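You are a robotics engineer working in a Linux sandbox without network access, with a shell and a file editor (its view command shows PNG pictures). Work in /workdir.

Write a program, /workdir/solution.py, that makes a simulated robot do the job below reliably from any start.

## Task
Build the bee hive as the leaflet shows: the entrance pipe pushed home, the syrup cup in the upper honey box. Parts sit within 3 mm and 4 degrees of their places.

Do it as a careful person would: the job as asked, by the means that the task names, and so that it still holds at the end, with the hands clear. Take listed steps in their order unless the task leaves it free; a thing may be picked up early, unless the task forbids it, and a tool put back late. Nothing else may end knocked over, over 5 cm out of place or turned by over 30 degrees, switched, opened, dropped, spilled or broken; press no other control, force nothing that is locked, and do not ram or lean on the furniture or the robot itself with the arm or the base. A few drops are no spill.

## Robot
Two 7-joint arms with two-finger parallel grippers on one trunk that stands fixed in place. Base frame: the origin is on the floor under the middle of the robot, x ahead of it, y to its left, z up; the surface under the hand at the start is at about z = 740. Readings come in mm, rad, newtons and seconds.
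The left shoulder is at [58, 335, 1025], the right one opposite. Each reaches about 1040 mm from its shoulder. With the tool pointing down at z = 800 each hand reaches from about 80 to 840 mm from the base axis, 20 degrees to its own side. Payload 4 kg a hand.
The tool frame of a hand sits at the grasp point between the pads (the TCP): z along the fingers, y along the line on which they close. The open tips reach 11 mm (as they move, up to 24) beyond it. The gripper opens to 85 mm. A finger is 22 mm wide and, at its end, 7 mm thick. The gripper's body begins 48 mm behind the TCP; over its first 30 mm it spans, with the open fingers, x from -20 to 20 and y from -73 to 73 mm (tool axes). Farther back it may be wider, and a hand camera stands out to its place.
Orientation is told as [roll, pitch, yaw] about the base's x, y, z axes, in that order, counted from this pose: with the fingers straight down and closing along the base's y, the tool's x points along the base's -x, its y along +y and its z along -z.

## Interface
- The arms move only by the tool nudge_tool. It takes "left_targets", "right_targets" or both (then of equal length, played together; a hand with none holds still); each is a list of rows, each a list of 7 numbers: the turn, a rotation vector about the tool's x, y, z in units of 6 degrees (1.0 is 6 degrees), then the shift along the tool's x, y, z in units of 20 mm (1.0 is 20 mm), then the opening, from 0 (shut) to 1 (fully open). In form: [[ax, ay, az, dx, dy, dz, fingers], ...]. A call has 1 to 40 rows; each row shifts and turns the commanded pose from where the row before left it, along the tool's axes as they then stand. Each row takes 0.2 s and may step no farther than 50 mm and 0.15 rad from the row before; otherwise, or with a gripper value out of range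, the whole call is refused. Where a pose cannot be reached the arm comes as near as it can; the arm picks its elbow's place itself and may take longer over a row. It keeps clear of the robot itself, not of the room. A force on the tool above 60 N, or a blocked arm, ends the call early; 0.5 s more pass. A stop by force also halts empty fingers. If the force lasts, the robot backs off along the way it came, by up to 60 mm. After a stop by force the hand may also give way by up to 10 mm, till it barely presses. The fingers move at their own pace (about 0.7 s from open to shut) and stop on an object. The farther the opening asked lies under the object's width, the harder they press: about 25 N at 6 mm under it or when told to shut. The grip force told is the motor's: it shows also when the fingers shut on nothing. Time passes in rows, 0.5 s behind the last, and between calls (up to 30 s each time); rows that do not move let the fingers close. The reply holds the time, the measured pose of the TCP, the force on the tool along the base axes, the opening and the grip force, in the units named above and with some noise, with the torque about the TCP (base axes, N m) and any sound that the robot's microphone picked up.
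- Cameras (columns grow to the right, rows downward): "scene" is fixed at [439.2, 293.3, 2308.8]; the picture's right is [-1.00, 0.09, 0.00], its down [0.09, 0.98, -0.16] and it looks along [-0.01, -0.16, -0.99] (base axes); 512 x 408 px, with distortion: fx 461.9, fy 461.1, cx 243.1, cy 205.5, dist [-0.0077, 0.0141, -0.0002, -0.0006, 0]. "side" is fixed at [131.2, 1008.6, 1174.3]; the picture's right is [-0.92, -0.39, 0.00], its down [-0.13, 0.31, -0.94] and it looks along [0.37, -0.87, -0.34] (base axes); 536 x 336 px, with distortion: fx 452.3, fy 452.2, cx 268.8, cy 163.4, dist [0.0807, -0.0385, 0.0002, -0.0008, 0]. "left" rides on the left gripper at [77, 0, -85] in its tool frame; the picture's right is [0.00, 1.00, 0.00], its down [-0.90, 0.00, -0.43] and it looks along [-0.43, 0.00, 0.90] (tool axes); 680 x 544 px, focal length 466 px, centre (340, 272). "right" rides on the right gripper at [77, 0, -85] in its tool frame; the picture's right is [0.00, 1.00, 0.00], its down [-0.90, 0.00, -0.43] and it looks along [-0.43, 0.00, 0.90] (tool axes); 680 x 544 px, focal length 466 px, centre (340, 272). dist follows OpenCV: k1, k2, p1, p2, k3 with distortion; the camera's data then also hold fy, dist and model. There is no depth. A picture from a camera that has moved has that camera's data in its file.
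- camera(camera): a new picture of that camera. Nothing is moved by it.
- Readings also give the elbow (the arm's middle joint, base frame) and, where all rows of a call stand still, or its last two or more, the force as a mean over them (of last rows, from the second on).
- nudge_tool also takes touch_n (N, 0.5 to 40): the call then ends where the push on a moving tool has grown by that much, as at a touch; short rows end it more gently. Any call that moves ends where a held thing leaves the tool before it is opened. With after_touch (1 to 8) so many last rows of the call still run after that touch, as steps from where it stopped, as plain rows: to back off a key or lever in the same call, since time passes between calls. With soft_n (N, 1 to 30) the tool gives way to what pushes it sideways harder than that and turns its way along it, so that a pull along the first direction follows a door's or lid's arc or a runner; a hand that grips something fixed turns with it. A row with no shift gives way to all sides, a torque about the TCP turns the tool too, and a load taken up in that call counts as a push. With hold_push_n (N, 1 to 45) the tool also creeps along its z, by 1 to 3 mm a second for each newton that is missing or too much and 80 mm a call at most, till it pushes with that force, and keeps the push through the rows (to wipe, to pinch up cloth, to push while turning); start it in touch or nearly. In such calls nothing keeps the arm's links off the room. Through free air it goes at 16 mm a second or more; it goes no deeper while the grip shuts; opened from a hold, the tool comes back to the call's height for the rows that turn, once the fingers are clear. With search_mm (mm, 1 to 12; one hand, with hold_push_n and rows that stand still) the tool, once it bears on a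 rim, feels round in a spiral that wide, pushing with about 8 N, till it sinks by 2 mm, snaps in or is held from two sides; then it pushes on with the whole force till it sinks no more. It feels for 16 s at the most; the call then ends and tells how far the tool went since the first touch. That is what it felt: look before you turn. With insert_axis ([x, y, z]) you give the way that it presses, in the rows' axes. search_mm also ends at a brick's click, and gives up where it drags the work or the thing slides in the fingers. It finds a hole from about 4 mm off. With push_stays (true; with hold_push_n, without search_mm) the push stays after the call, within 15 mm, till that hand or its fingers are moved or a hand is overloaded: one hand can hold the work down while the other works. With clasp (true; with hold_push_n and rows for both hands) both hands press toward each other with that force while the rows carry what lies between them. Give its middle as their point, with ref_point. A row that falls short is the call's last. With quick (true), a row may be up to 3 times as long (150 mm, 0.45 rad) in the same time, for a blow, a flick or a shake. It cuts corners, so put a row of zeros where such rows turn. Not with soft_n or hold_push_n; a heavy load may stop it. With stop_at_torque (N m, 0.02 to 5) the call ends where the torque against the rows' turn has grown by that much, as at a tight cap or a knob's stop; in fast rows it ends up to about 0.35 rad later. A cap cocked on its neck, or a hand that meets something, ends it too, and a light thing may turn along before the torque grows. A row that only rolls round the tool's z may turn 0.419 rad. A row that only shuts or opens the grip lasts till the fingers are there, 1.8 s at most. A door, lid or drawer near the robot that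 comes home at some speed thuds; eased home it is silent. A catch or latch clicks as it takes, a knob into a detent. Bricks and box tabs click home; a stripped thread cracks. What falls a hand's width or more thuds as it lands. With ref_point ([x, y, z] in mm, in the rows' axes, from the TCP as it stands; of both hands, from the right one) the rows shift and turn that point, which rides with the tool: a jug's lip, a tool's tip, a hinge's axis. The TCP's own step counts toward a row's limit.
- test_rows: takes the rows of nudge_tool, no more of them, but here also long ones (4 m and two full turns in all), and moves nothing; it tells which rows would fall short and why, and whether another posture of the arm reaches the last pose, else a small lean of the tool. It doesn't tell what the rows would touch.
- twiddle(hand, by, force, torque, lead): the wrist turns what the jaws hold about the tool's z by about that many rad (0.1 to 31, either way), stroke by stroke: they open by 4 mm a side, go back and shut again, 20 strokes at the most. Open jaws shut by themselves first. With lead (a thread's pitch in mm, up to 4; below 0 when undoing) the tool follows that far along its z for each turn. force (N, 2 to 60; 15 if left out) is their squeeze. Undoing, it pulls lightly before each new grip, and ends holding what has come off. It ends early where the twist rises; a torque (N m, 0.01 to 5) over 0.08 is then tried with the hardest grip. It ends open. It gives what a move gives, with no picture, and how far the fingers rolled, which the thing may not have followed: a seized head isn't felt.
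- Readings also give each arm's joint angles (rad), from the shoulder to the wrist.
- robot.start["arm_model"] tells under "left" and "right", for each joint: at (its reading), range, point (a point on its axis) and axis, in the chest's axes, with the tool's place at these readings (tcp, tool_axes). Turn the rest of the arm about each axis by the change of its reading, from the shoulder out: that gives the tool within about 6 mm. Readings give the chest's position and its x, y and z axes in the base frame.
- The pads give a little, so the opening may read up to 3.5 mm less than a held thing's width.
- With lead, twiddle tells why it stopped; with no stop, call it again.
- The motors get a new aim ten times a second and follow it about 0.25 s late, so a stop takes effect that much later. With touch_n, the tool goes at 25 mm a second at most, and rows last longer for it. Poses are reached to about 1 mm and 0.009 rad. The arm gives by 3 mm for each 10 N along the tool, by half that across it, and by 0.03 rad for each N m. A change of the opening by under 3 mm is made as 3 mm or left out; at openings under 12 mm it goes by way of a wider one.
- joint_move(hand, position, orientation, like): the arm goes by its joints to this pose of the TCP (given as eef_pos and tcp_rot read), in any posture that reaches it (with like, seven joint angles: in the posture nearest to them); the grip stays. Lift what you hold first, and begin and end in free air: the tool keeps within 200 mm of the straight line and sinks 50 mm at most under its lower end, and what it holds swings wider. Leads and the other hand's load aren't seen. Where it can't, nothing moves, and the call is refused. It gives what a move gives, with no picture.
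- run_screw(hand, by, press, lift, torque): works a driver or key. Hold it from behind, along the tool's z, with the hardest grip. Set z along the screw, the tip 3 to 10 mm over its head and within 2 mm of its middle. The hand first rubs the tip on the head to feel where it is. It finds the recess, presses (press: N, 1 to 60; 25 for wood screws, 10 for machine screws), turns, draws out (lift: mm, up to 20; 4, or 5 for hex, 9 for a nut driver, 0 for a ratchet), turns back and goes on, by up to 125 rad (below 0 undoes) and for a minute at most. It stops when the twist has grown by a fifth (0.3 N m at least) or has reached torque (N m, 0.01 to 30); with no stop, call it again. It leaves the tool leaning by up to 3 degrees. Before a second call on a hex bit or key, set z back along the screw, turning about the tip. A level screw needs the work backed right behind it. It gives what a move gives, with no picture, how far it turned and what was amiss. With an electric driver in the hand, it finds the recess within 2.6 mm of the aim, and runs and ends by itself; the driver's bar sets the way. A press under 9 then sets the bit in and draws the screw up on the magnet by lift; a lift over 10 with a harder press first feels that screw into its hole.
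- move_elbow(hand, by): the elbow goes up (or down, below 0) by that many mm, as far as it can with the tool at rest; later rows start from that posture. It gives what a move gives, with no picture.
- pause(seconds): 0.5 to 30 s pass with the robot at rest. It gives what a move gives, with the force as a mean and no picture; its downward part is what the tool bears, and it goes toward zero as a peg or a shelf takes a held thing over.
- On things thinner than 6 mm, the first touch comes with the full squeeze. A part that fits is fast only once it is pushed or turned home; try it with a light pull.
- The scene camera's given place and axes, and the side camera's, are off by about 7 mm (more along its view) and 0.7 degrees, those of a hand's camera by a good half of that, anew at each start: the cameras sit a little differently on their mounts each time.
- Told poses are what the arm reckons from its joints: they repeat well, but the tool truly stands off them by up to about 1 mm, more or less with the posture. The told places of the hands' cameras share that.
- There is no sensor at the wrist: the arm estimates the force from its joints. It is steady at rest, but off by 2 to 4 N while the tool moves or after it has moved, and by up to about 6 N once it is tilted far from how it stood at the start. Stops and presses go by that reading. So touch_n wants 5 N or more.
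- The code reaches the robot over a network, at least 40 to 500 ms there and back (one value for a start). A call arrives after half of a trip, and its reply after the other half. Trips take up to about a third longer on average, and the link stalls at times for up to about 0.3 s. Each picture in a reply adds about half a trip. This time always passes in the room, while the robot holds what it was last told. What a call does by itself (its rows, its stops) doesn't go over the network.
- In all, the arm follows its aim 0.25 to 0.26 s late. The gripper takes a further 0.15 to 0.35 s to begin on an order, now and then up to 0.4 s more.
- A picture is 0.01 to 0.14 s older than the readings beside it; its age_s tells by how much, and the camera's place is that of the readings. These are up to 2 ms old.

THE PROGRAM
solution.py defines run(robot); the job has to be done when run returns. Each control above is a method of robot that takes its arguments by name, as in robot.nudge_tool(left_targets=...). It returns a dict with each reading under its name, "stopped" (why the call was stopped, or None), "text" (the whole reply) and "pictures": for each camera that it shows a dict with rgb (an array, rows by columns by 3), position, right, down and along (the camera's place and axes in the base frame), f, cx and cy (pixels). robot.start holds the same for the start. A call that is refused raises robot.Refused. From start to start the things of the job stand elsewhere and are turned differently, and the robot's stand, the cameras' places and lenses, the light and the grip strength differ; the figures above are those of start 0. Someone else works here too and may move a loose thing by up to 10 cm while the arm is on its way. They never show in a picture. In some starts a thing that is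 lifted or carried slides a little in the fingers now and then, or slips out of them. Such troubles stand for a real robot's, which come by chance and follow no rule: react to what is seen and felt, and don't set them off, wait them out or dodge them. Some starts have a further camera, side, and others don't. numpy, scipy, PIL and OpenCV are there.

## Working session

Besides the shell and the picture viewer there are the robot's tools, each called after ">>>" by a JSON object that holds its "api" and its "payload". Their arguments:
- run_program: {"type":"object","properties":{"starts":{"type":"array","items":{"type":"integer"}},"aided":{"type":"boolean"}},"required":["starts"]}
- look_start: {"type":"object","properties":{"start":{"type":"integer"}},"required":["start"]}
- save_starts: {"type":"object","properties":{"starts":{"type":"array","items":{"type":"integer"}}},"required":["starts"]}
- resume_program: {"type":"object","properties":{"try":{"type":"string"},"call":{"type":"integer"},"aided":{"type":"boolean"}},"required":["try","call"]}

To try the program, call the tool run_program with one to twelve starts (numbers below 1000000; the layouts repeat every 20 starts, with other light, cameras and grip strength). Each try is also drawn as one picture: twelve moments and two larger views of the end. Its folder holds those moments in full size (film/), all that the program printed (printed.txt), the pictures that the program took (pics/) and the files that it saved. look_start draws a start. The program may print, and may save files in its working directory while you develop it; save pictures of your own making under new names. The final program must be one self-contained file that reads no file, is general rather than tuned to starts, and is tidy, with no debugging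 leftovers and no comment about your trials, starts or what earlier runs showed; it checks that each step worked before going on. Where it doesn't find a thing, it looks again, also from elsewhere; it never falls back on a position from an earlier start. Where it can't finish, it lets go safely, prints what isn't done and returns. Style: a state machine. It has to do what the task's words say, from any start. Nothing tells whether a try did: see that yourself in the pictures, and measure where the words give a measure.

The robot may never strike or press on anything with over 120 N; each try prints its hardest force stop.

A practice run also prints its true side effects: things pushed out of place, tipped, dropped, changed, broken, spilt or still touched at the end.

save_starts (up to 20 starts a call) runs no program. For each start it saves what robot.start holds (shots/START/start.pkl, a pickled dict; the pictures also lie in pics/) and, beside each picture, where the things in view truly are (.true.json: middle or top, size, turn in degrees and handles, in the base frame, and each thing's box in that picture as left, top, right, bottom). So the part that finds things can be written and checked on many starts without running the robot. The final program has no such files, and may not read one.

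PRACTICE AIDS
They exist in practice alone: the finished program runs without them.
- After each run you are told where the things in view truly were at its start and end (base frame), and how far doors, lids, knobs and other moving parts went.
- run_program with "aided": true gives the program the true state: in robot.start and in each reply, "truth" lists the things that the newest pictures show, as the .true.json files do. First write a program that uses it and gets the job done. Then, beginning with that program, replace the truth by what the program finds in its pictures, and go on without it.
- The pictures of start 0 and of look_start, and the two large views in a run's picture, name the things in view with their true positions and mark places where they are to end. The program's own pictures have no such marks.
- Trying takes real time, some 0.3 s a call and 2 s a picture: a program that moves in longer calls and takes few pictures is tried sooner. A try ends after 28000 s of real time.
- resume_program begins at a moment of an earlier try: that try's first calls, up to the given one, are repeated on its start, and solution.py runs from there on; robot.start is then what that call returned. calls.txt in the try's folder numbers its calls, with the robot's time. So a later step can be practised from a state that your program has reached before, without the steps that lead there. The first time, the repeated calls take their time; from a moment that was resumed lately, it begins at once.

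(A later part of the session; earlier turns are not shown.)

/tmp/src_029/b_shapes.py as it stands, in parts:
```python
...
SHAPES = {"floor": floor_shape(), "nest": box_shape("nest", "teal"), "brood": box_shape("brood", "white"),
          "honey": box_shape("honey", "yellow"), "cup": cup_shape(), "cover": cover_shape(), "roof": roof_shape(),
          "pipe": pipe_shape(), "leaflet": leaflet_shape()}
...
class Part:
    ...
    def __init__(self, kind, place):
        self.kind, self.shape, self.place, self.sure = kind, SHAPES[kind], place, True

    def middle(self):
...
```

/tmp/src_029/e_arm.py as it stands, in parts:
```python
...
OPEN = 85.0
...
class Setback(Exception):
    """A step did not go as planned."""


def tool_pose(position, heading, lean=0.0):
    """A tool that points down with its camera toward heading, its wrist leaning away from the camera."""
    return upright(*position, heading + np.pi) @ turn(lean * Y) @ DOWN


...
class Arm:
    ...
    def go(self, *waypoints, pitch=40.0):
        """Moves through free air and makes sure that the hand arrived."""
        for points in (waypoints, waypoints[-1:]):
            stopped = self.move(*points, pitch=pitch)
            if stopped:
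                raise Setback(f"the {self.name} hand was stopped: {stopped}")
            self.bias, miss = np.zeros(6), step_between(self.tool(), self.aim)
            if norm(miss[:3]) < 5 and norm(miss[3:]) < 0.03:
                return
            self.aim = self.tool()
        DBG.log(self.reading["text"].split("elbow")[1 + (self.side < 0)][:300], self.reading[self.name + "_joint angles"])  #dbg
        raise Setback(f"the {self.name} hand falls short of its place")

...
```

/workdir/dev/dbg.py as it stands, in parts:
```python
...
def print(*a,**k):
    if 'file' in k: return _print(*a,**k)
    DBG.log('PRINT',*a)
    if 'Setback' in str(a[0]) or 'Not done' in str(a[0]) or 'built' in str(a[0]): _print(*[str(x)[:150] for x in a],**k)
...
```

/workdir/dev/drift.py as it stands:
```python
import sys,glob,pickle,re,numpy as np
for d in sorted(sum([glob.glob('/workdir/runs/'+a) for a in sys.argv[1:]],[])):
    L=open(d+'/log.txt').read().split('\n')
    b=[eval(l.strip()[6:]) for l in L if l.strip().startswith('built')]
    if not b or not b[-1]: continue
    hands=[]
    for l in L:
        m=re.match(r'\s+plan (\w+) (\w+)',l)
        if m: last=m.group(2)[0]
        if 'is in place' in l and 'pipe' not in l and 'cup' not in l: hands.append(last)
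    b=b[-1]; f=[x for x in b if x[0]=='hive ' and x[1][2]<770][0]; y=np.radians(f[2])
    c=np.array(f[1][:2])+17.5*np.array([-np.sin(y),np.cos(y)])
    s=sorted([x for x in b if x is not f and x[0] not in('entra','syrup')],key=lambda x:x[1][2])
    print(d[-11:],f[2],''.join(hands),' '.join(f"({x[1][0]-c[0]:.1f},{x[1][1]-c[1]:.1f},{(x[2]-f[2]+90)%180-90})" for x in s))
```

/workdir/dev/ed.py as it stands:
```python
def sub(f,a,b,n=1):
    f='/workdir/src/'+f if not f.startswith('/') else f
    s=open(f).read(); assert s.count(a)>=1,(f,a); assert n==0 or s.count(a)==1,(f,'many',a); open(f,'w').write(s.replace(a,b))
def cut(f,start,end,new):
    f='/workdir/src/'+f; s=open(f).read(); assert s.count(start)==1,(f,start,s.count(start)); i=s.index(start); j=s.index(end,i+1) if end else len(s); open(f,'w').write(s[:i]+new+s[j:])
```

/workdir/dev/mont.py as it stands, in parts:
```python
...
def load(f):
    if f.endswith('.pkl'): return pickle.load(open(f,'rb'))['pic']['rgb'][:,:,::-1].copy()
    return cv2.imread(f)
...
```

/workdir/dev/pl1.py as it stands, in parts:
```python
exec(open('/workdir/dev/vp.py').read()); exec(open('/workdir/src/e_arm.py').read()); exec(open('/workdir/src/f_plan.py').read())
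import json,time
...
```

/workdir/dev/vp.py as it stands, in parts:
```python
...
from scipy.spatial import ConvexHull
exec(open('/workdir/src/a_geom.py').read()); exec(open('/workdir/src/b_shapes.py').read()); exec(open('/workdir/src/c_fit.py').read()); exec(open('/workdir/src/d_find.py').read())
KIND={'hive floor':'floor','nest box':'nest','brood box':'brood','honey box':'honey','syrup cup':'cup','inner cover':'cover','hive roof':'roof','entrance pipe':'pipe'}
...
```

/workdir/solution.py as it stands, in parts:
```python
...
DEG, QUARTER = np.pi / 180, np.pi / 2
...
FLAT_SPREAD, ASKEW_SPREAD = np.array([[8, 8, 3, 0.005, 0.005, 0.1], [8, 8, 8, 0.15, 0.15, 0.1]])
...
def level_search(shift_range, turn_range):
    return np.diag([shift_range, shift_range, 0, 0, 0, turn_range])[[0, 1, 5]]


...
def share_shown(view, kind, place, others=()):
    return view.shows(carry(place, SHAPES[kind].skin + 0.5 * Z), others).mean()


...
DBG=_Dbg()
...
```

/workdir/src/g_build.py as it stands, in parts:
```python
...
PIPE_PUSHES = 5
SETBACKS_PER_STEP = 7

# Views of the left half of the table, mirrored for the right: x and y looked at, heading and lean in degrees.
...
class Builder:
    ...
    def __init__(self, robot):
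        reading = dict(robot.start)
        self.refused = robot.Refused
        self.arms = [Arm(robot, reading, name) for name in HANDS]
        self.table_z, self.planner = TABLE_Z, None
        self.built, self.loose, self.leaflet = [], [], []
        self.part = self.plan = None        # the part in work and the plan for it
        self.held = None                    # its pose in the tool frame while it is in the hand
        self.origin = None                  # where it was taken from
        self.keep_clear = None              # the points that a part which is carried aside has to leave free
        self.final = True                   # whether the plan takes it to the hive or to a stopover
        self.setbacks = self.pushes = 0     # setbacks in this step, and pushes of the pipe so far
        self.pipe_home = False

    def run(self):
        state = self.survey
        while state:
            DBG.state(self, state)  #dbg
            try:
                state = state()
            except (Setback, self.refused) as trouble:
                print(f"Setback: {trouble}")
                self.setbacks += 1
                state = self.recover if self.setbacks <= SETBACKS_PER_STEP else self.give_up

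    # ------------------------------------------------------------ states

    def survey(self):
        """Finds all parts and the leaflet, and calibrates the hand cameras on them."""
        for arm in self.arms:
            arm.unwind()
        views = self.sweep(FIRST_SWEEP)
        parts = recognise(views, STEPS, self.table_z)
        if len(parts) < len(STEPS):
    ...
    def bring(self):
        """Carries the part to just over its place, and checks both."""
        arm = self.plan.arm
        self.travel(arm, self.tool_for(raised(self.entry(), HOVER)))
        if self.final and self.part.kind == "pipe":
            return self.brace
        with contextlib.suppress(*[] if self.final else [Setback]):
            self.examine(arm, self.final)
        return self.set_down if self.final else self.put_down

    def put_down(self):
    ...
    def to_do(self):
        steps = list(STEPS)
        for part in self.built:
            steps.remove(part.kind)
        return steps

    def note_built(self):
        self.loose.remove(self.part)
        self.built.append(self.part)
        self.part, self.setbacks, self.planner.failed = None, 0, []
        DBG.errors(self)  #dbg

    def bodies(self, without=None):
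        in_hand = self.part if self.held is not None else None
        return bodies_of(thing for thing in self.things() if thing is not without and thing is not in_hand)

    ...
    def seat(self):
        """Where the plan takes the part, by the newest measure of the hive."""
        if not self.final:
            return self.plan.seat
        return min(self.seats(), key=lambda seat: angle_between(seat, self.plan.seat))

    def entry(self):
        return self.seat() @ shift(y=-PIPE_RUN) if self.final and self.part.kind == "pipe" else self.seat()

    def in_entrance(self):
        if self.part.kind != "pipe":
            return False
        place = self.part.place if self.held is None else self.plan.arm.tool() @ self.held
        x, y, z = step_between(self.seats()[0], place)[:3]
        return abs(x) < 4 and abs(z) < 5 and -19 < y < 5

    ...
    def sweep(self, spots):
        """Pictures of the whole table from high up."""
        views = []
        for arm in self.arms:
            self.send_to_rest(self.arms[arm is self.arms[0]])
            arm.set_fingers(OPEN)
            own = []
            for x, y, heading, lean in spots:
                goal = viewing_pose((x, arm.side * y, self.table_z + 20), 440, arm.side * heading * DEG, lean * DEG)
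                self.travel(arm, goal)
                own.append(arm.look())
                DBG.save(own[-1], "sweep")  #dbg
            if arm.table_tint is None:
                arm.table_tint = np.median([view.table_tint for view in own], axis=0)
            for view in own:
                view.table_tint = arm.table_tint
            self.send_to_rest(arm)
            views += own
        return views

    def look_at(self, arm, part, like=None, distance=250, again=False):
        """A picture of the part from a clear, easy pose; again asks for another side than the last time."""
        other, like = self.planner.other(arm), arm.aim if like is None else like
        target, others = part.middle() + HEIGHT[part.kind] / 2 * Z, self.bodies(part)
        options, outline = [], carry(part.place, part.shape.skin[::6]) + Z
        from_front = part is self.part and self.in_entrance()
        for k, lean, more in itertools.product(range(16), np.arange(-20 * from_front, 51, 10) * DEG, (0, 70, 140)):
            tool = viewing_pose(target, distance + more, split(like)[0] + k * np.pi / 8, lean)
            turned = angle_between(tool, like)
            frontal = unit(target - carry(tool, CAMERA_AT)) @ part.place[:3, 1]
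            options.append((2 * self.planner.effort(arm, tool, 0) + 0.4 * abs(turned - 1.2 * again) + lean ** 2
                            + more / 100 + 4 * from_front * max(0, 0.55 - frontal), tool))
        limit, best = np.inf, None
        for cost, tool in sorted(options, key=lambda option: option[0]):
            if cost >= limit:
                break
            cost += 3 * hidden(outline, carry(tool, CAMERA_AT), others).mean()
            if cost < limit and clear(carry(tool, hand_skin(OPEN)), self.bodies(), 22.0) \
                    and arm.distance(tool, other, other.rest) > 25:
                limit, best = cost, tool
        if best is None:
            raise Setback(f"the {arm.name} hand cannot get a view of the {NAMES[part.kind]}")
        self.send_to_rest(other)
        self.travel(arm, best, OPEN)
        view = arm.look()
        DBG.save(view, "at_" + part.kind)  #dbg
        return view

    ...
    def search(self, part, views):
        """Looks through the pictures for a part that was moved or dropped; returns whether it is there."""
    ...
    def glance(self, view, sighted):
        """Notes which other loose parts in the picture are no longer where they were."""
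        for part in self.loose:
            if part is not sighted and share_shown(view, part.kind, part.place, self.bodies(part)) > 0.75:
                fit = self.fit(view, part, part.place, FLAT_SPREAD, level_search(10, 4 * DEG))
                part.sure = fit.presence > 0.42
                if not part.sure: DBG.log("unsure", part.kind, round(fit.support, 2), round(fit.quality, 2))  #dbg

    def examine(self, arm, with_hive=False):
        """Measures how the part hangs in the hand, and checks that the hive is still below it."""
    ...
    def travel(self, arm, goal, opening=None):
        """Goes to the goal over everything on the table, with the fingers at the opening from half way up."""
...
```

```bash
cd /workdir && python3 dev/drift.py '031_*'; grep -c lane runs/031_*/log.txt; grep -c detour runs/031_*/log.txt; grep -n -B25 -A12 "meets something" runs/031_start83/log.txt | cut -c1-220
```

```text
031_start80 67 lrlllr (0.1,0.2,-1) (0.1,0.2,-1) (-0.9,0.2,-1) (-0.9,1.2,-1) (-0.9,1.2,-1) (0.1,2.2,-1)
031_start82 -82 lrrllr (-0.3,0.6,0) (-0.3,0.6,0) (-0.3,-0.4,1) (-0.3,-0.4,1) (-0.3,-0.4,1) (-0.3,-0.4,0)
031_start83 126 lrlllr (0.2,0.3,0) (0.2,0.3,0) (-0.8,0.3,1) (-0.8,0.3,1) (-0.8,0.3,1) (-0.8,-0.7,1)
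031_start84 -101 lrlllr (-0.2,0.3,0) (-0.2,1.3,0) (-0.2,0.3,0) (0.8,0.3,0) (-0.2,-0.7,0) (0.8,0.3,0)
031_start85 -88 lrllll (0.5,0.4,0) (0.5,0.4,0) (0.5,-0.6,0) (1.5,0.4,1) (1.5,0.4,1) (1.5,0.4,1)
031_start86 -89 lrlrlr (0.5,-0.3,0) (1.5,-1.3,0) (0.5,-1.3,0) (0.5,-1.3,-1) (0.5,-1.3,0) (0.5,-1.3,0)
031_start87 -85 lllllr (-0.4,0.5,0) (-1.4,0.5,0) (-0.4,0.5,0) (-0.4,0.5,0) (-1.4,1.5,0) (-0.4,0.5,0)
031_start88 -179 lrrrlr (-0.3,-0.5,1) (-1.3,0.5,1) (-1.3,-0.5,1) (-1.3,-0.5,2) (-2.3,-1.5,2) (-1.3,-0.5,2)
031_start89 95 lrrllr (0.4,-0.5,0) (0.4,-0.5,-1) (0.4,-0.5,-1) (0.4,0.5,0) (-0.6,0.5,0) (-0.6,1.5,0)
031_start90 -98 lrrllr (0.7,-0.6,0) (0.7,-0.6,0) (0.7,-0.6,0) (0.7,-1.6,0) (0.7,-0.6,0) (-0.3,-1.6,0)
031_start92 -92 lrlllr (0.5,-0.4,0) (0.5,-0.4,1) (-0.5,-0.4,1) (-0.5,-1.4,1) (-0.5,-0.4,0) (-0.5,-1.4,1)
031_start93 180 lrrllr (0.0,-0.5,0) (-2.0,-0.5,0) (-2.0,-0.5,0) (-2.0,-0.5,0) (-2.0,-0.5,0) (-2.0,-0.5,0)
runs/031_start80/log.txt:8
runs/031_start82/log.txt:8
runs/031_start83/log.txt:9
runs/031_start84/log.txt:8
runs/031_start85/log.txt:11
runs/031_start86/log.txt:8
runs/031_start87/log.txt:8
runs/031_start88/log.txt:8
runs/031_start89/log.txt:8
runs/031_start90/log.txt:8
runs/031_start92/log.txt:8
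runs/031_start93/log.txt:8
runs/031_start80/log.txt:0
runs/031_start82/log.txt:1
runs/031_start83/log.txt:0
runs/031_start84/log.txt:2
runs/031_start85/log.txt:2
runs/031_start86/log.txt:2
runs/031_start87/log.txt:4
runs/031_start88/log.txt:6
runs/031_start89/log.txt:2
runs/031_start90/log.txt:3
runs/031_start92/log.txt:4
runs/031_start93/log.txt:5
40-    built [('hive ', [467, 70, 757], 126, 0), ('nest ', [453, 60, 793], 126, 0)]
41-    
42-== choose  t=143.9 call=63 cpu=31
43-    plan pipe right 3.95 False [ 4. 40. -0.] False
44-    
45-== inspect pipe t=143.9 call=63 cpu=46
46-    pic 21 at_pipe right call=66
47-    search pipe [(array([ 400., -290.,  740.]), np.float64(1.1))]
48-    fit pipe [-0.0 -0.0 0.0 0.0 0.0 -0.0] sup 0.83 p 0.83 n 121 true-est [-0.6 0.2 -0.0] yaw -0.6 tilt 0
49-    plan pipe right 3.96 False [ 4. 40. -0.] False
50-    
51-== pick pipe t=168.8 call=66 cpu=61
52-    pic 22 over_pipe right call=68
53-    fit pipe [-0.3 -0.7 0.1 0.0 -0.0 -0.3] sup 0.74 p 0.74 n 95 true-est [-0.2 -0.4 -0.1] yaw -0.3 tilt 0
54-    gap 23.9 F [-2.  2.  0.] [0.1 0.3 -0.2 0.2 -0.2 -0.1]
55-    pic 23 held_pipe right call=76
56-    inhand pipe [0.1 0.2 -1.1 -0.0 3.2 0.1] sup 0.68 n 97 true-est [0.6 -1.2 -1.5] yaw -0.2 tilt 4
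57-    
58-== bring pipe t=195.9 call=76 cpu=61
59-    lane 23 26 409
60-    pic 24 held_pipe right call=78
61-    inhand pipe [-1.4 0.2 0.9 0.1 -0.0 -0.1] sup 0.73 n 97 true-est [-0.6 -1.2 -1.0] yaw -0.2 tilt 1
62-    
63-== put_down pipe t=202.5 call=78 cpu=61
64-    STOP right stopped in row 5 (right hand): the held thing left the tool; the commanded pose is now the measured one
65:    PRINT Setback: the entrance pipe meets something on its way down
66-    
67-== recover pipe t=204.2 call=79 cpu=61
68-    
69-== find_dropped pipe t=207.4 call=81 cpu=61
70-    pic 25 at_pipe right call=84
71-    pic 26 at_pipe right call=86
72-    search pipe [(array([607.,  16., 740.]), np.float64(1.71))]
73-    fallen (array([607.,  16., 740.]), 0, 'true-est [-0.3 0.6 0.4] yaw -0.1 tilt 0')
74-    
75-== choose pipe t=214.0 call=86 cpu=68
76-    plan pipe left 0.41 True [ -0. -20.   0.] True
77-    
```

```bash
cd /workdir && grep -n -B14 -A14 "falls short of" runs/031_start85/log.txt | cut -c1-420; grep -n -B8 -A22 "Setback: the right hand was stopped" runs/031_start83/log.txt | cut -c1-220
```

```text
363-    fit cover [0.0 0.0 0.0 0.0 0.0 0.0] sup 0.00 p 0.00 n 0 true-est [-0.4 0.4 -0.0] yaw 0.5 tilt 0
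364-    
365-== set_down roof t=591.1 call=322 cpu=52
366-    aligned [-0.6 0.4 6.9 -0.3 0.2 -0.1] bias [2.0 -1.7 1.4 0.1 0.2 -0.2]
367-    left 2.4 F [-1. -0. 10.] aside [ 0.  -0.4]
368-    
369-== release roof t=600.2 call=329 cpu=52
370-    
371-== verify roof t=604.2 call=332 cpu=52
372-    : [387.8, -160.1, 1225.9]
373-right hand out of reach, approached as far as the arm can: row 3 (row 3: joint 4, 6 at its end (1 is at the shoulder); short by 3.0 mm and 0.052 rad)
374-right joints allow a turn about the tool's z of: [4.538, -1.396]
375-chest position: [0.1, 0.1, 1025.0]
376-chest axes: [[1.0, 0.0,  [0.513, 1.086, -1.735, 0.03, 1.627, 2.037, 1.618]
377:    PRINT Setback: the right hand falls short of its place
378-    
379-== recover roof t=612.8 call=334 cpu=52
380-    
381-== choose roof t=612.8 call=334 cpu=52
382-    pic 78 at_roof left call=337
383-    fit roof [2.2 -0.1 0.3 0.5 -0.1 -0.1] sup 0.86 p 0.86 n 240 true-est [-0.1 1.6 0.6] yaw 179.6 tilt 0
384-    plan roof left 0.24 False [ 0. 20. -0.] False
385-    
386-== inspect roof t=623.0 call=337 cpu=53
387-    pic 79 at_roof left call=339
388-    fit roof [-0.2 -0.1 0.1 -0.1 -0.0 0.0] sup 0.85 p 0.85 n 240 true-est [-0.0 1.3 0.5] yaw 179.6 tilt 0
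389-    plan roof left 0.24 False [ 0. 20. -0.] False
390-    
391-== pick roof t=625.3 call=339 cpu=54
374-    fit roof [0.7 -0.2 -0.4 -0.1 0.1 0.0] sup 0.91 p 0.91 n 290 true-est [0.3 -0.8 0.4] yaw -0.1 tilt 0
375-    plan roof right 0.03 True [ 0.  0. -0.] False
376-    
377-== pick roof t=676.1 call=359 cpu=91
378-    pic 76 over_roof right call=361
379-    fit roof [-0.0 0.2 0.5 0.1 -0.1 -0.0] sup 0.93 p 0.93 n 259 true-est [0.3 -0.6 -0.1] yaw -0.1 tilt 0
380-    gap 18.0 F [ 0.  1. -1.] [-0.3 0.1 -0.3 -0.2 -0.2 -0.1]
381-    STOP right stopped in row 3 (right hand): the held thing left the tool; the commanded pose is now the measured one
382:    PRINT Setback: the right hand was stopped: stopped in row 3 (right hand): the held thing left the tool; the commanded pose is now the measured one
383-    
384-== recover roof t=688.9 call=368 cpu=91
385-    
386-== find_dropped roof t=691.9 call=370 cpu=91
387-    pic 77 at_roof right call=373
388-    pic 78 at_roof right call=375
389-    search roof [(array([ 587., -380.,  739.]), np.float64(2.03))]
390-    fallen (array([ 587., -380.,  739.]), 0, 'true-est [0.3 -0.7 0.6] yaw 0.2 tilt 0')
391-    
392-== choose roof t=698.0 call=375 cpu=94
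393-    plan roof right 0.03 True [0. 0. 0.] False
394-    
395-== inspect roof t=698.0 call=375 cpu=94
396-    pic 79 at_cover right call=377
397-    fit cover [0.3 0.2 -0.1 0.1 -0.1 0.0] sup 0.86 p 0.86 n 166 true-est [0.3 0.3 0.4] yaw -0.1 tilt 0
398-    pic 80 at_roof right call=379
399-    fit roof [-0.2 0.7 0.2 0.1 -0.2 -0.0] sup 0.83 p 0.83 n 295 true-est [0.2 -0.0 0.4] yaw 0.3 tilt 0
400-    plan roof right 0.02 True [0. 0. 0.] False
401-    
402-== pick roof t=711.0 call=379 cpu=94
403-    pic 81 over_roof right call=381
404-    fit roof [-0.2 0.2 0.4 0.1 -0.1 0.0] sup 0.89 p 0.89 n 259 true-est [-0.0 0.2 -0.0] yaw 0.2 tilt 0
```

```bash
cd /workdir && grep -E "^== (set_down|verify)|aligned|left [-0-9]|verify|built|fit (floor|nest|brood|honey|cover)" runs/031_start88/log.txt | cut -c1-200 | grep -v "^    built" | head -90
```

```text
    plan nest left 0.16 True [0. 0. 0.] False
    fit floor [-0.8 1.1 0.5 0.0 -0.0 -0.3] sup 0.69 p 0.69 n 132 true-est [-0.1 0.6 -0.4] yaw 0.4 tilt 0
    fit nest [-0.4 0.5 0.2 -0.0 0.1 -0.0] sup 0.78 p 0.78 n 379 true-est [0.1 -0.9 -0.1] yaw 0.3 tilt 0
    plan nest left 0.17 True [0. 0. 0.] False
    fit nest [0.5 0.5 1.0 -0.0 -0.2 -0.0] sup 0.79 p 0.79 n 244 true-est [-0.3 -0.3 -1.1] yaw 0.3 tilt 0
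    fit floor [0.6 0.3 0.9 -0.0 0.0 0.2] sup 0.68 p 0.68 n 54 true-est [0.6 1.0 -1.3] yaw 0.2 tilt 0
== set_down nest t=127.5 call=50 cpu=28
    aligned [0.5 0.0 7.0 0.1 -0.3 -0.1] bias [2.5 -0.1 -1.4 -0.0 -0.1 0.0]
    left 0.3 F [-1.  0.  5.] aside [-0.2  0.2]
== verify nest t=140.3 call=60 cpu=28
    verify [0.1 -1.3 -0.2 -0.2 -0.1 0.2] 0.79 379 true-est [0.6 -0.1 -0.2] yaw 0.2 tilt 0
    fit nest [0.1 -1.3 -0.2 -0.2 -0.1 0.2] sup 0.79 p 0.79 n 379 true-est [0.6 -0.1 -0.2] yaw 0.2 tilt 0
    fit nest [0.9 -0.1 -0.7 -0.1 -0.0 0.2] sup 0.80 p 0.80 n 379 true-est [1.5 -0.2 0.5] yaw 0.0 tilt 0
    fit nest [-1.0 -0.1 0.7 0.0 0.0 -0.2] sup 0.77 p 0.77 n 193 true-est [0.6 -0.4 -0.2] yaw 0.3 tilt 0
    fit nest [0.2 0.2 -0.3 0.0 -0.0 0.1] sup 0.80 p 0.80 n 19 true-est [0.7 -0.2 0.1] yaw 0.2 tilt 0
    fit nest [0.0 0.0 0.0 0.0 0.0 0.0] sup 0.00 p 0.00 n 0 true-est [0.6 -0.4 -0.2] yaw 0.3 tilt 0
    aligned [0.1 -0.4 -0.1 -0.4 0.3 -0.1] bias [-2.4 1.5 0.0 -0.2 -0.2 0.1]
== verify_pipe pipe t=235.6 call=115 cpu=32
    fit nest [-0.3 1.1 -0.2 -0.0 -0.1 0.7] sup 0.81 p 0.81 n 334 true-est [1.0 0.5 0.5] yaw -0.0 tilt 0
    verify [-0.2 -1.4 0.7 3.8 0.8 0.1] 0.93 84 true-est [1.2 -0.5 -1.0] yaw -0.1 tilt 4
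    fit nest [0.2 -1.2 0.4 -0.1 0.0 0.0] sup 0.79 p 0.79 n 371 true-est [1.3 -0.8 0.1] yaw -0.0 tilt 0
    fit brood [0.7 -0.2 0.7 -0.0 0.2 -0.0] sup 0.83 p 0.83 n 409 true-est [0.7 -0.1 -0.6] yaw -0.3 tilt 0
    fit brood [0.3 0.4 -0.2 -0.1 0.3 0.1] sup 0.87 p 0.87 n 275 true-est [0.5 0.5 -0.4] yaw -0.4 tilt 0
    fit nest [-0.3 0.3 0.9 -0.0 0.1 0.1] sup 0.75 p 0.75 n 132 true-est [1.0 -0.4 -0.8] yaw -0.2 tilt 0
== set_down brood t=271.4 call=135 cpu=34
    aligned [0.4 -0.0 6.9 0.1 -0.2 0.2] bias [1.4 1.4 -0.1 -0.1 0.4 0.3]
    left 1.1 F [-4. -1.  8.] aside [-0.1  0.2]
== verify brood t=284.6 call=145 cpu=34
    verify [0.1 -0.9 1.3 -0.5 0.1 0.1] 0.8 409 true-est [0.5 -0.5 -1.0] yaw -0.1 tilt 0
    fit brood [0.1 -0.9 1.3 -0.5 0.1 0.1] sup 0.80 p 0.80 n 409 true-est [0.5 -0.5 -1.0] yaw -0.1 tilt 0
== verify_pipe pipe t=287.7 call=148 cpu=34
    fit nest [-0.9 1.2 0.8 0.0 -0.0 0.0] sup 0.95 p 0.95 n 49 true-est [0.3 0.4 -0.7] yaw -0.1 tilt 0
    verify [-1.1 -0.0 0.5 2.9 1.4 0.0] 0.69 103 true-est [-0.5 0.6 -1.4] yaw -0.1 tilt 4
    fit brood [0.2 0.8 -1.1 -0.0 0.0 0.2] sup 0.77 p 0.77 n 384 true-est [0.6 0.1 0.1] yaw -0.3 tilt 0
    fit honey [0.1 0.3 0.9 -0.0 -0.0 0.1] sup 0.81 p 0.81 n 292 true-est [0.4 -0.5 -0.8] yaw -0.5 tilt 0
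    fit honey [-0.8 -0.1 -0.5 -0.1 -0.1 -0.2] sup 0.76 p 0.76 n 193 true-est [0.1 0.3 -0.3] yaw -0.3 tilt 0
    fit brood [0.0 0.0 0.0 0.0 0.0 0.0] sup 0.00 p 0.00 n 0 true-est [0.6 0.1 0.1] yaw -0.3 tilt 0
== set_down honey t=328.2 call=168 cpu=35
    aligned [0.3 -0.2 6.5 0.2 0.2 -0.0] bias [-1.2 0.5 -0.2 -0.1 -0.1 0.2]
    left 0.0 F [-1. -3.  7.] aside [ 0.1 -0.7]
== verify honey t=341.3 call=178 cpu=36
    verify [-0.7 -0.7 1.2 -0.4 -0.3 0.2] 0.78 292 true-est [0.9 -0.5 -0.8] yaw -0.5 tilt 0
    fit honey [-0.7 -0.7 1.2 -0.4 -0.3 0.2] sup 0.78 p 0.78 n 292 true-est [0.9 -0.5 -0.8] yaw -0.5 tilt 0
== verify_pipe pipe t=344.3 call=181 cpu=36
    fit nest [-0.8 0.7 1.3 -0.0 -0.0 -0.2] sup 0.88 p 0.88 n 124 true-est [0.6 0.6 -0.2] yaw -0.0 tilt 0
    verify [-0.5 -1.8 0.0 4.4 0.5 -0.1] 0.68 103 true-est [-0.6 0.2 -0.9] yaw 0.1 tilt 4
    fit honey [0.6 -0.9 -1.8 -0.0 0.0 0.0] sup 0.82 p 0.82 n 338 true-est [0.8 -0.8 -0.3] yaw -0.3 tilt 0
    fit honey [0.4 -0.2 0.6 -0.0 0.0 -0.1] sup 0.74 p 0.74 n 338 true-est [0.8 -0.9 -0.5] yaw -0.0 tilt 0
    fit honey [0.7 0.0 -0.0 -0.1 0.3 0.0] sup 0.77 p 0.77 n 236 true-est [0.9 -0.1 -0.4] yaw -0.0 tilt 0
    fit honey [0.2 0.3 -0.0 -0.0 -0.1 0.1] sup 0.94 p 0.94 n 72 true-est [0.9 -0.5 -0.3] yaw -0.4 tilt 0
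== set_down honey t=384.0 call=201 cpu=37
    aligned [-0.2 -0.7 7.2 -0.1 0.0 -0.2] bias [0.2 0.2 0.5 -0.1 0.4 -0.0]
    left 2.4 F [-2.  0. 22.] aside [-0.6 -1.4]
== verify honey t=397.4 call=211 cpu=37
    verify [0.8 0.9 0.2 -0.3 0.1 -0.1] 0.84 338 true-est [0.6 -0.9 -0.2] yaw -0.2 tilt 0
    fit honey [0.8 0.9 0.2 -0.3 0.1 -0.1] sup 0.84 p 0.84 n 338 true-est [0.5 -0.9 -0.2] yaw -0.2 tilt 0
== verify_pipe pipe t=400.5 call=214 cpu=37
    fit nest [-0.5 1.1 1.5 -0.0 -0.0 -0.2] sup 0.82 p 0.82 n 126 true-est [0.7 0.9 0.2] yaw 0.1 tilt 0
    verify [-0.2 -1.6 0.4 3.3 3.3 0.3] 0.68 103 true-est [-0.4 0.7 -1.1] yaw -0.2 tilt 4
    plan cup left 0.39 True [ 0.  0. -0.] False
    fit honey [0.5 -0.4 -1.2 -0.1 0.0 0.1] sup 0.71 p 0.71 n 292 true-est [0.5 -0.2 -0.5] yaw -0.1 tilt 0
    plan cup left 0.38 True [ 0.  0. -0.] False
    fit honey [-0.2 0.6 0.1 -0.1 -0.0 -0.0] sup 0.67 p 0.67 n 235 true-est [0.3 0.4 -0.6] yaw -0.1 tilt 0
== set_down cup t=448.5 call=233 cpu=48
    aligned [0.9 -0.4 10.0 -0.1 0.2 -0.1] bias [-2.6 -2.9 -0.9 0.2 -0.1 0.3]
    left 0.2 F [-1.  2.  8.] aside [ 0.2 -0.1]
== verify cup t=458.9 call=240 cpu=48
    fit honey [0.3 -0.3 0.0 -0.0 0.1 0.1] sup 0.76 p 0.76 n 252 true-est [0.7 0.1 -0.6] yaw -0.3 tilt 0
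    verify [0.6 -0.1 0.0 0.6 -0.3 0.1] 0.82 84 true-est [1.1 0.3 0.2] yaw 141.7 tilt 0
    plan cover left 0.11 True [ -0. -10.  -0.] False
    fit honey [-0.3 -0.4 -0.3 -0.1 0.0 -0.0] sup 0.71 p 0.71 n 281 true-est [0.4 -0.3 -0.3] yaw -0.2 tilt 0
    fit cover [0.1 -0.5 1.1 0.0 -0.0 0.0] sup 0.90 p 0.90 n 170 true-est [0.2 -0.2 -0.9] yaw 0.2 tilt 0
    plan cover left 0.11 True [-0. 10. -0.] False
    fit cover [-0.4 -0.5 -0.4 0.0 -0.0 -0.0] sup 0.91 p 0.91 n 141 true-est [0.6 0.3 -0.5] yaw 0.2 tilt 0
    fit honey [0.0 0.0 0.0 0.0 0.0 0.0] sup 0.00 p 0.00 n 0 true-est [0.4 -0.3 -0.3] yaw -0.2 tilt 0
== set_down cover t=492.5 call=259 cpu=49
    aligned [-0.5 -0.2 6.7 0.1 0.1 0.2] bias [1.7 4.6 0.6 -0.3 -0.2 0.5]
    left 0.9 F [-1.  2.  8.] aside [ 0.2 -0.1]
== verify cover t=505.5 call=269 cpu=49
    verify [0.3 1.6 0.8 -0.1 0.3 0.1] 0.85 163 true-est [-0.4 0.3 -0.8] yaw -0.3 tilt 0
    fit cover [0.3 1.6 0.8 -0.1 0.3 0.1] sup 0.85 p 0.85 n 163 true-est [-0.4 0.3 -0.8] yaw -0.3 tilt 0
== verify_pipe pipe t=508.3 call=272 cpu=49
    fit nest [-1.5 -0.6 2.2 -0.0 -0.0 -0.0] sup 0.87 p 0.87 n 55 true-est [-0.4 -0.2 -0.6] yaw -0.0 tilt 0
    verify [-1.3 -0.9 0.5 2.8 1.7 0.3] 0.6 103 true-est [-0.9 0.9 0.0] yaw -0.3 tilt 4
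    fit cover [0.6 0.1 -1.4 0.0 -0.0 0.2] sup 0.87 p 0.87 n 162 true-est [0.2 0.4 0.6] yaw -0.5 tilt 0
    fit cover [0.0 0.0 0.0 0.0 0.0 0.0] sup 0.00 p 0.00 n 0 true-est [0.2 0.4 0.6] yaw -0.5 tilt 0
== set_down roof t=549.3 call=291 cpu=50
    aligned [-0.1 0.1 7.6 -0.3 -0.2 0.0] bias [0.6 0.1 0.7 -0.5 -0.0 0.0]
    left 1.6 F [-3. -2. 10.] aside [0.4 1.1]
== verify roof t=562.3 call=301 cpu=50
```

```bash
cd /workdir && grep -h unsure runs/02[5-9]_*/log.txt runs/031_*/log.txt | awk '{print $2}' | sort | uniq -c; grep -c unsure runs/02[5-9]_*/log.txt runs/031_*/log.txt | grep -v ":0" | tr '\n' ' '; ls runs/031_start80/pics | head -20; ls dev; cat dev/ed.py
```

```text
000_left.json
000_left.png
000_right.json
000_right.png
000_scene.json
000_scene.png
000_side.json
000_side.png
008_left.json
008_left.png
011_left.json
011_left.png
013_left.json
013_left.png
016_left.json
016_left.png
018_left.json
018_left.png
021_left.json
021_left.png
armx.py
ba0.py
ba1.py
chain.py
col1.py
dbg.py
det1.py
det2.py
drift.py
ed.py
end1.py
ex_head.py
exm.py
exp1.py
exp2.py
exp_common.py
exs.py
fal.py
lib0.py
meas.py
mont.py
pl1.py
pl2.py
pl3.py
plerr.py
rel.py
rollst.py
shapes_p.py
sv1.py
sv2.py
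t1.py
vp.py
vv.py
def sub(f,a,b,n=1):
    f='/workdir/src/'+f if not f.startswith('/') else f
    s=open(f).read(); assert s.count(a)>=1,(f,a); assert n==0 or s.count(a)==1,(f,'many',a); open(f,'w').write(s.replace(a,b))
def cut(f,start,end,new):
    f='/workdir/src/'+f; s=open(f).read(); assert s.count(start)==1,(f,start,s.count(start)); i=s.index(start); j=s.index(end,i+1) if end else len(s); open(f,'w').write(s[:i]+new+s[j:])
```

```bash
cd /workdir && cat > /tmp/lf.py <<'EOF'
import pickle,glob,cv2,numpy as np,re
seen={}
for d in sorted(glob.glob('runs/0[23]*_start*'))[::-1]:
    s=int(re.search(r'start(\d+)',d).group(1))%20
    f=d+'/v004_sweep.pkl'
    if s in seen: continue
    try: p=pickle.load(open(f,'rb'))
    except Exception as e: continue
    im=cv2.imdecode(np.frombuffer(p['pic']['rgb'],np.uint8),1)[...,::-1]
    seen[s]=cv2.resize(np.ascontiguousarray(im[:330]),(476,231),interpolation=cv2.INTER_AREA)
print(sorted(seen))
ims=[seen[k] for k in sorted(seen)]
cv2.imwrite('/tmp/m.png',np.vstack([np.hstack(ims[i:i+4]) for i in range(0,20,4)]))
EOF
python3 /tmp/lf.py
```

```text
[0, 1, 2, 3, 4, 5, 6, 7, 8, 9, 10, 11, 12, 13, 14, 15, 16, 17, 18, 19]
```

View /tmp/m.png

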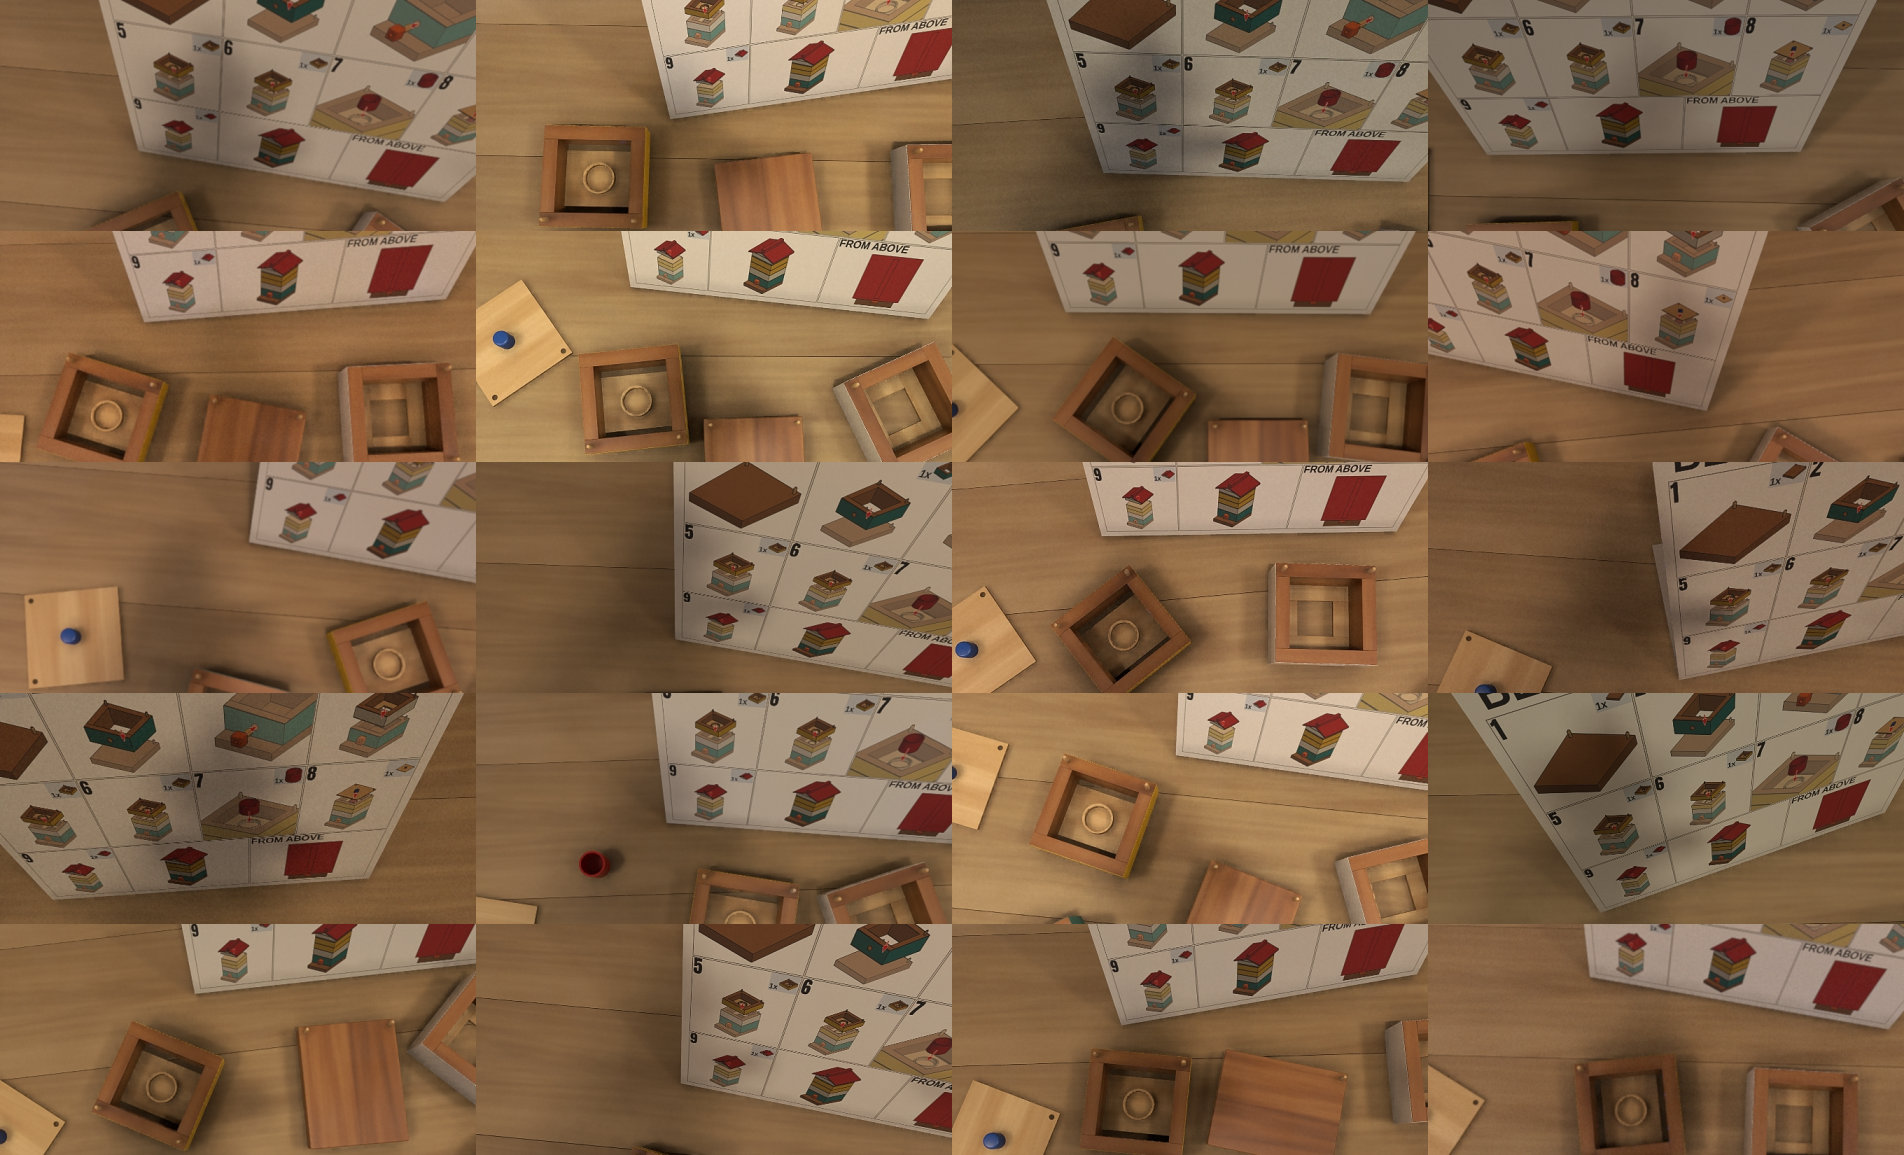

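```bash
cd /workdir && rm -rf /tmp/src_031 && cp -r src /tmp/src_031 && cat > /tmp/e.py <<'EOF'
exec(open('dev/ed.py').read())
sub('e_arm.py','''    """A step did not go as planned."""

''','''    """A step did not go as planned."""


class Shortfall(Setback):
    """A hand came only near its place, which may do for a picture."""

''')
sub('e_arm.py','raise Setback(f"the {self.name} hand falls short of its place")','raise Shortfall(f"the {self.name} hand falls short of its place")')
sub('g_build.py','''                self.travel(arm, goal)
                own.append''','''                with contextlib.suppress(Shortfall):
                    self.travel(arm, goal)
                own.append''')
sub('g_build.py','''        self.travel(arm, best, OPEN)
        view''','''        with contextlib.suppress(Shortfall):
            self.travel(arm, best, OPEN)
        view''')
sub('g_build.py','SETBACKS_PER_STEP = 7\n','SETBACKS_PER_STEP, STATES_PER_STEP = 8, 150\n')
sub('g_build.py','''        self.setbacks = self.pushes = 0     # setbacks in this step, and pushes of the pipe so far
        self.pipe_home = False
''','''        self.setbacks = self.states = 0     # counted anew for each step of the leaflet
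        self.pushes, self.pipe_home = 0, False
''')
cut('g_build.py','''        while state:
''','''    # ------------------------------------------------------------ states''','''        while state:
            self.states += 1
            if self.setbacks > SETBACKS_PER_STEP or self.states > STATES_PER_STEP:
                state = self.give_up
            DBG.state(self, state)  #dbg
            try:
                state = state()
            except (Setback, self.refused, np.linalg.LinAlgError) as trouble:
                print(f"Setback: {trouble}")
                self.setbacks += 1
                state = self.recover

''')
sub('g_build.py','self.part, self.setbacks, self.planner.failed = None, 0, []','self.part, self.setbacks, self.states, self.planner.failed = None, 0, 0, []')
sub('g_build.py','''        if self.part.kind != "pipe":
            return False
        place =''','''        if self.part.kind != "pipe" or "nest" in self.to_do():
            return False
        place =''')
sub('g_build.py','''        if self.final and self.part.kind == "pipe":
            return self.brace
        with contextlib.suppress(*[] if self.final else [Setback]):
            self.examine(arm, self.final)
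        return self.set_down if self.final else self.put_down
''','''        if not self.final:
            with contextlib.suppress(Setback):      # the table takes it however it hangs
                self.examine(arm)
            return self.put_down
        if self.part.kind == "pipe":
            return self.brace
        self.examine(arm, True)
        return self.set_down
''')
sub('g_build.py','''            if part is not sighted and share_shown(view, part.kind, part.place, self.bodies(part)) > 0.75:
                fit = self.fit(view, part, part.place, FLAT_SPREAD, level_search(10, 4 * DEG))
                part.sure = fit.presence > 0.42
''','''            if part is not sighted and share_shown(view, part.kind, part.place, self.bodies(part)) > 0.75:
                fit = self.fit(view, part, part.place, FLAT_SPREAD, level_search(10, 4 * DEG))
                part.sure = fit.presence > 0.42 or part.doubts >= 3
                part.doubts += not part.sure
''')
sub('b_shapes.py','''        self.kind, self.shape, self.place, self.sure = kind, SHAPES[kind], place, True
''','''        self.kind, self.shape, self.place = kind, SHAPES[kind], place
        self.sure, self.doubts = True, 0        # whether that place is trusted, and how often it was not
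''')
EOF
python3 /tmp/e.py && python3 build.py final && awk 'length>120{print FILENAME":"NR": "length": "$0}' solution.py; grep -n "DBG\|dbg" solution.py; cat > /tmp/unused.py <<'EOF'
import ast,re,collections
src=open('/workdir/solution.py').read(); t=ast.parse(src)
words=collections.Counter(re.findall(r'\w+',src))
for n in ast.walk(t):
    if isinstance(n,(ast.FunctionDef,ast.ClassDef)) and words[n.name]<2: print('unused def',n.name)
    if isinstance(n,(ast.Import,ast.ImportFrom)):
        for a in n.names:
            if words[a.asname or a.name]<2: print('unused import',a.name)
    if isinstance(n,ast.FunctionDef):
        st={x.id for x in ast.walk(n) if isinstance(x,ast.Name) and isinstance(x.ctx,ast.Store)}|{a.arg for a in n.args.args}
        ld={x.id for x in ast.walk(n) if isinstance(x,ast.Name) and isinstance(x.ctx,ast.Load)}
        for v in st-ld-{'_','self'}: print('unused local',n.name,v)
top={x.name for x in t.body if isinstance(x,(ast.FunctionDef,ast.ClassDef))}
for n in t.body:
    if isinstance(n,ast.Assign):
        for x in ast.walk(n):
            if isinstance(x,ast.Name) and isinstance(x.ctx,ast.Store) and words[x.id]<2: print('unused const',x.id)
for n in ast.walk(t):
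    if isinstance(n,ast.FunctionDef):
        st={x.id for x in ast.walk(n) if isinstance(x,ast.Name) and isinstance(x.ctx,ast.Store)}|{a.arg for a in n.args.args}
        for v in st&top: print('shadows',n.name,v)
sa={x.attr for x in ast.walk(t) if isinstance(x,ast.Attribute) and isinstance(x.ctx,ast.Store)}
la={x.attr for x in ast.walk(t) if isinstance(x,ast.Attribute) and isinstance(x.ctx,ast.Load)}
print('attrs never read',sa-la)
EOF
python3 /tmp/unused.py
```

```text
1916 lines
solution.py:304: 126:                      ((face + 5, tip - 37), (face + 34, tip - 37), (min(face + 62, 75), -60), (70, -90), (0, -90), (0, -60))])
solution.py:695: 124:             found += [fit_askew([view], kind, start, 1.5 * search, others) for start in starts if abs(start[2, 3] - z) < 20]
solution.py:1017: 125:         spots = [((0, y), side * QUARTER, 0.15 * (1 + side) + cost) for side in (-1, 1) for y, cost in ((-6.5, 0), (-11, 1))]
solution.py:1021: 121:     for (spot, heading, cost), lean in itertools.product(spots, np.arange(-40 if kind == "pipe" else -20, 41, 10) * DEG):
solution.py:1740: 121:             spread = ASKEW_SPREAD / 3 if self.askew(part) else np.array([5, 5, 0.4 if small else 1.5, 0.003, 0.003, 0.1])
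shadows hidden rate
shadows coarse_step grid
shadows fit_shape clear
shadows fit_shape crowding
shadows peg_evidence clear
attrs never read {'data'}
```

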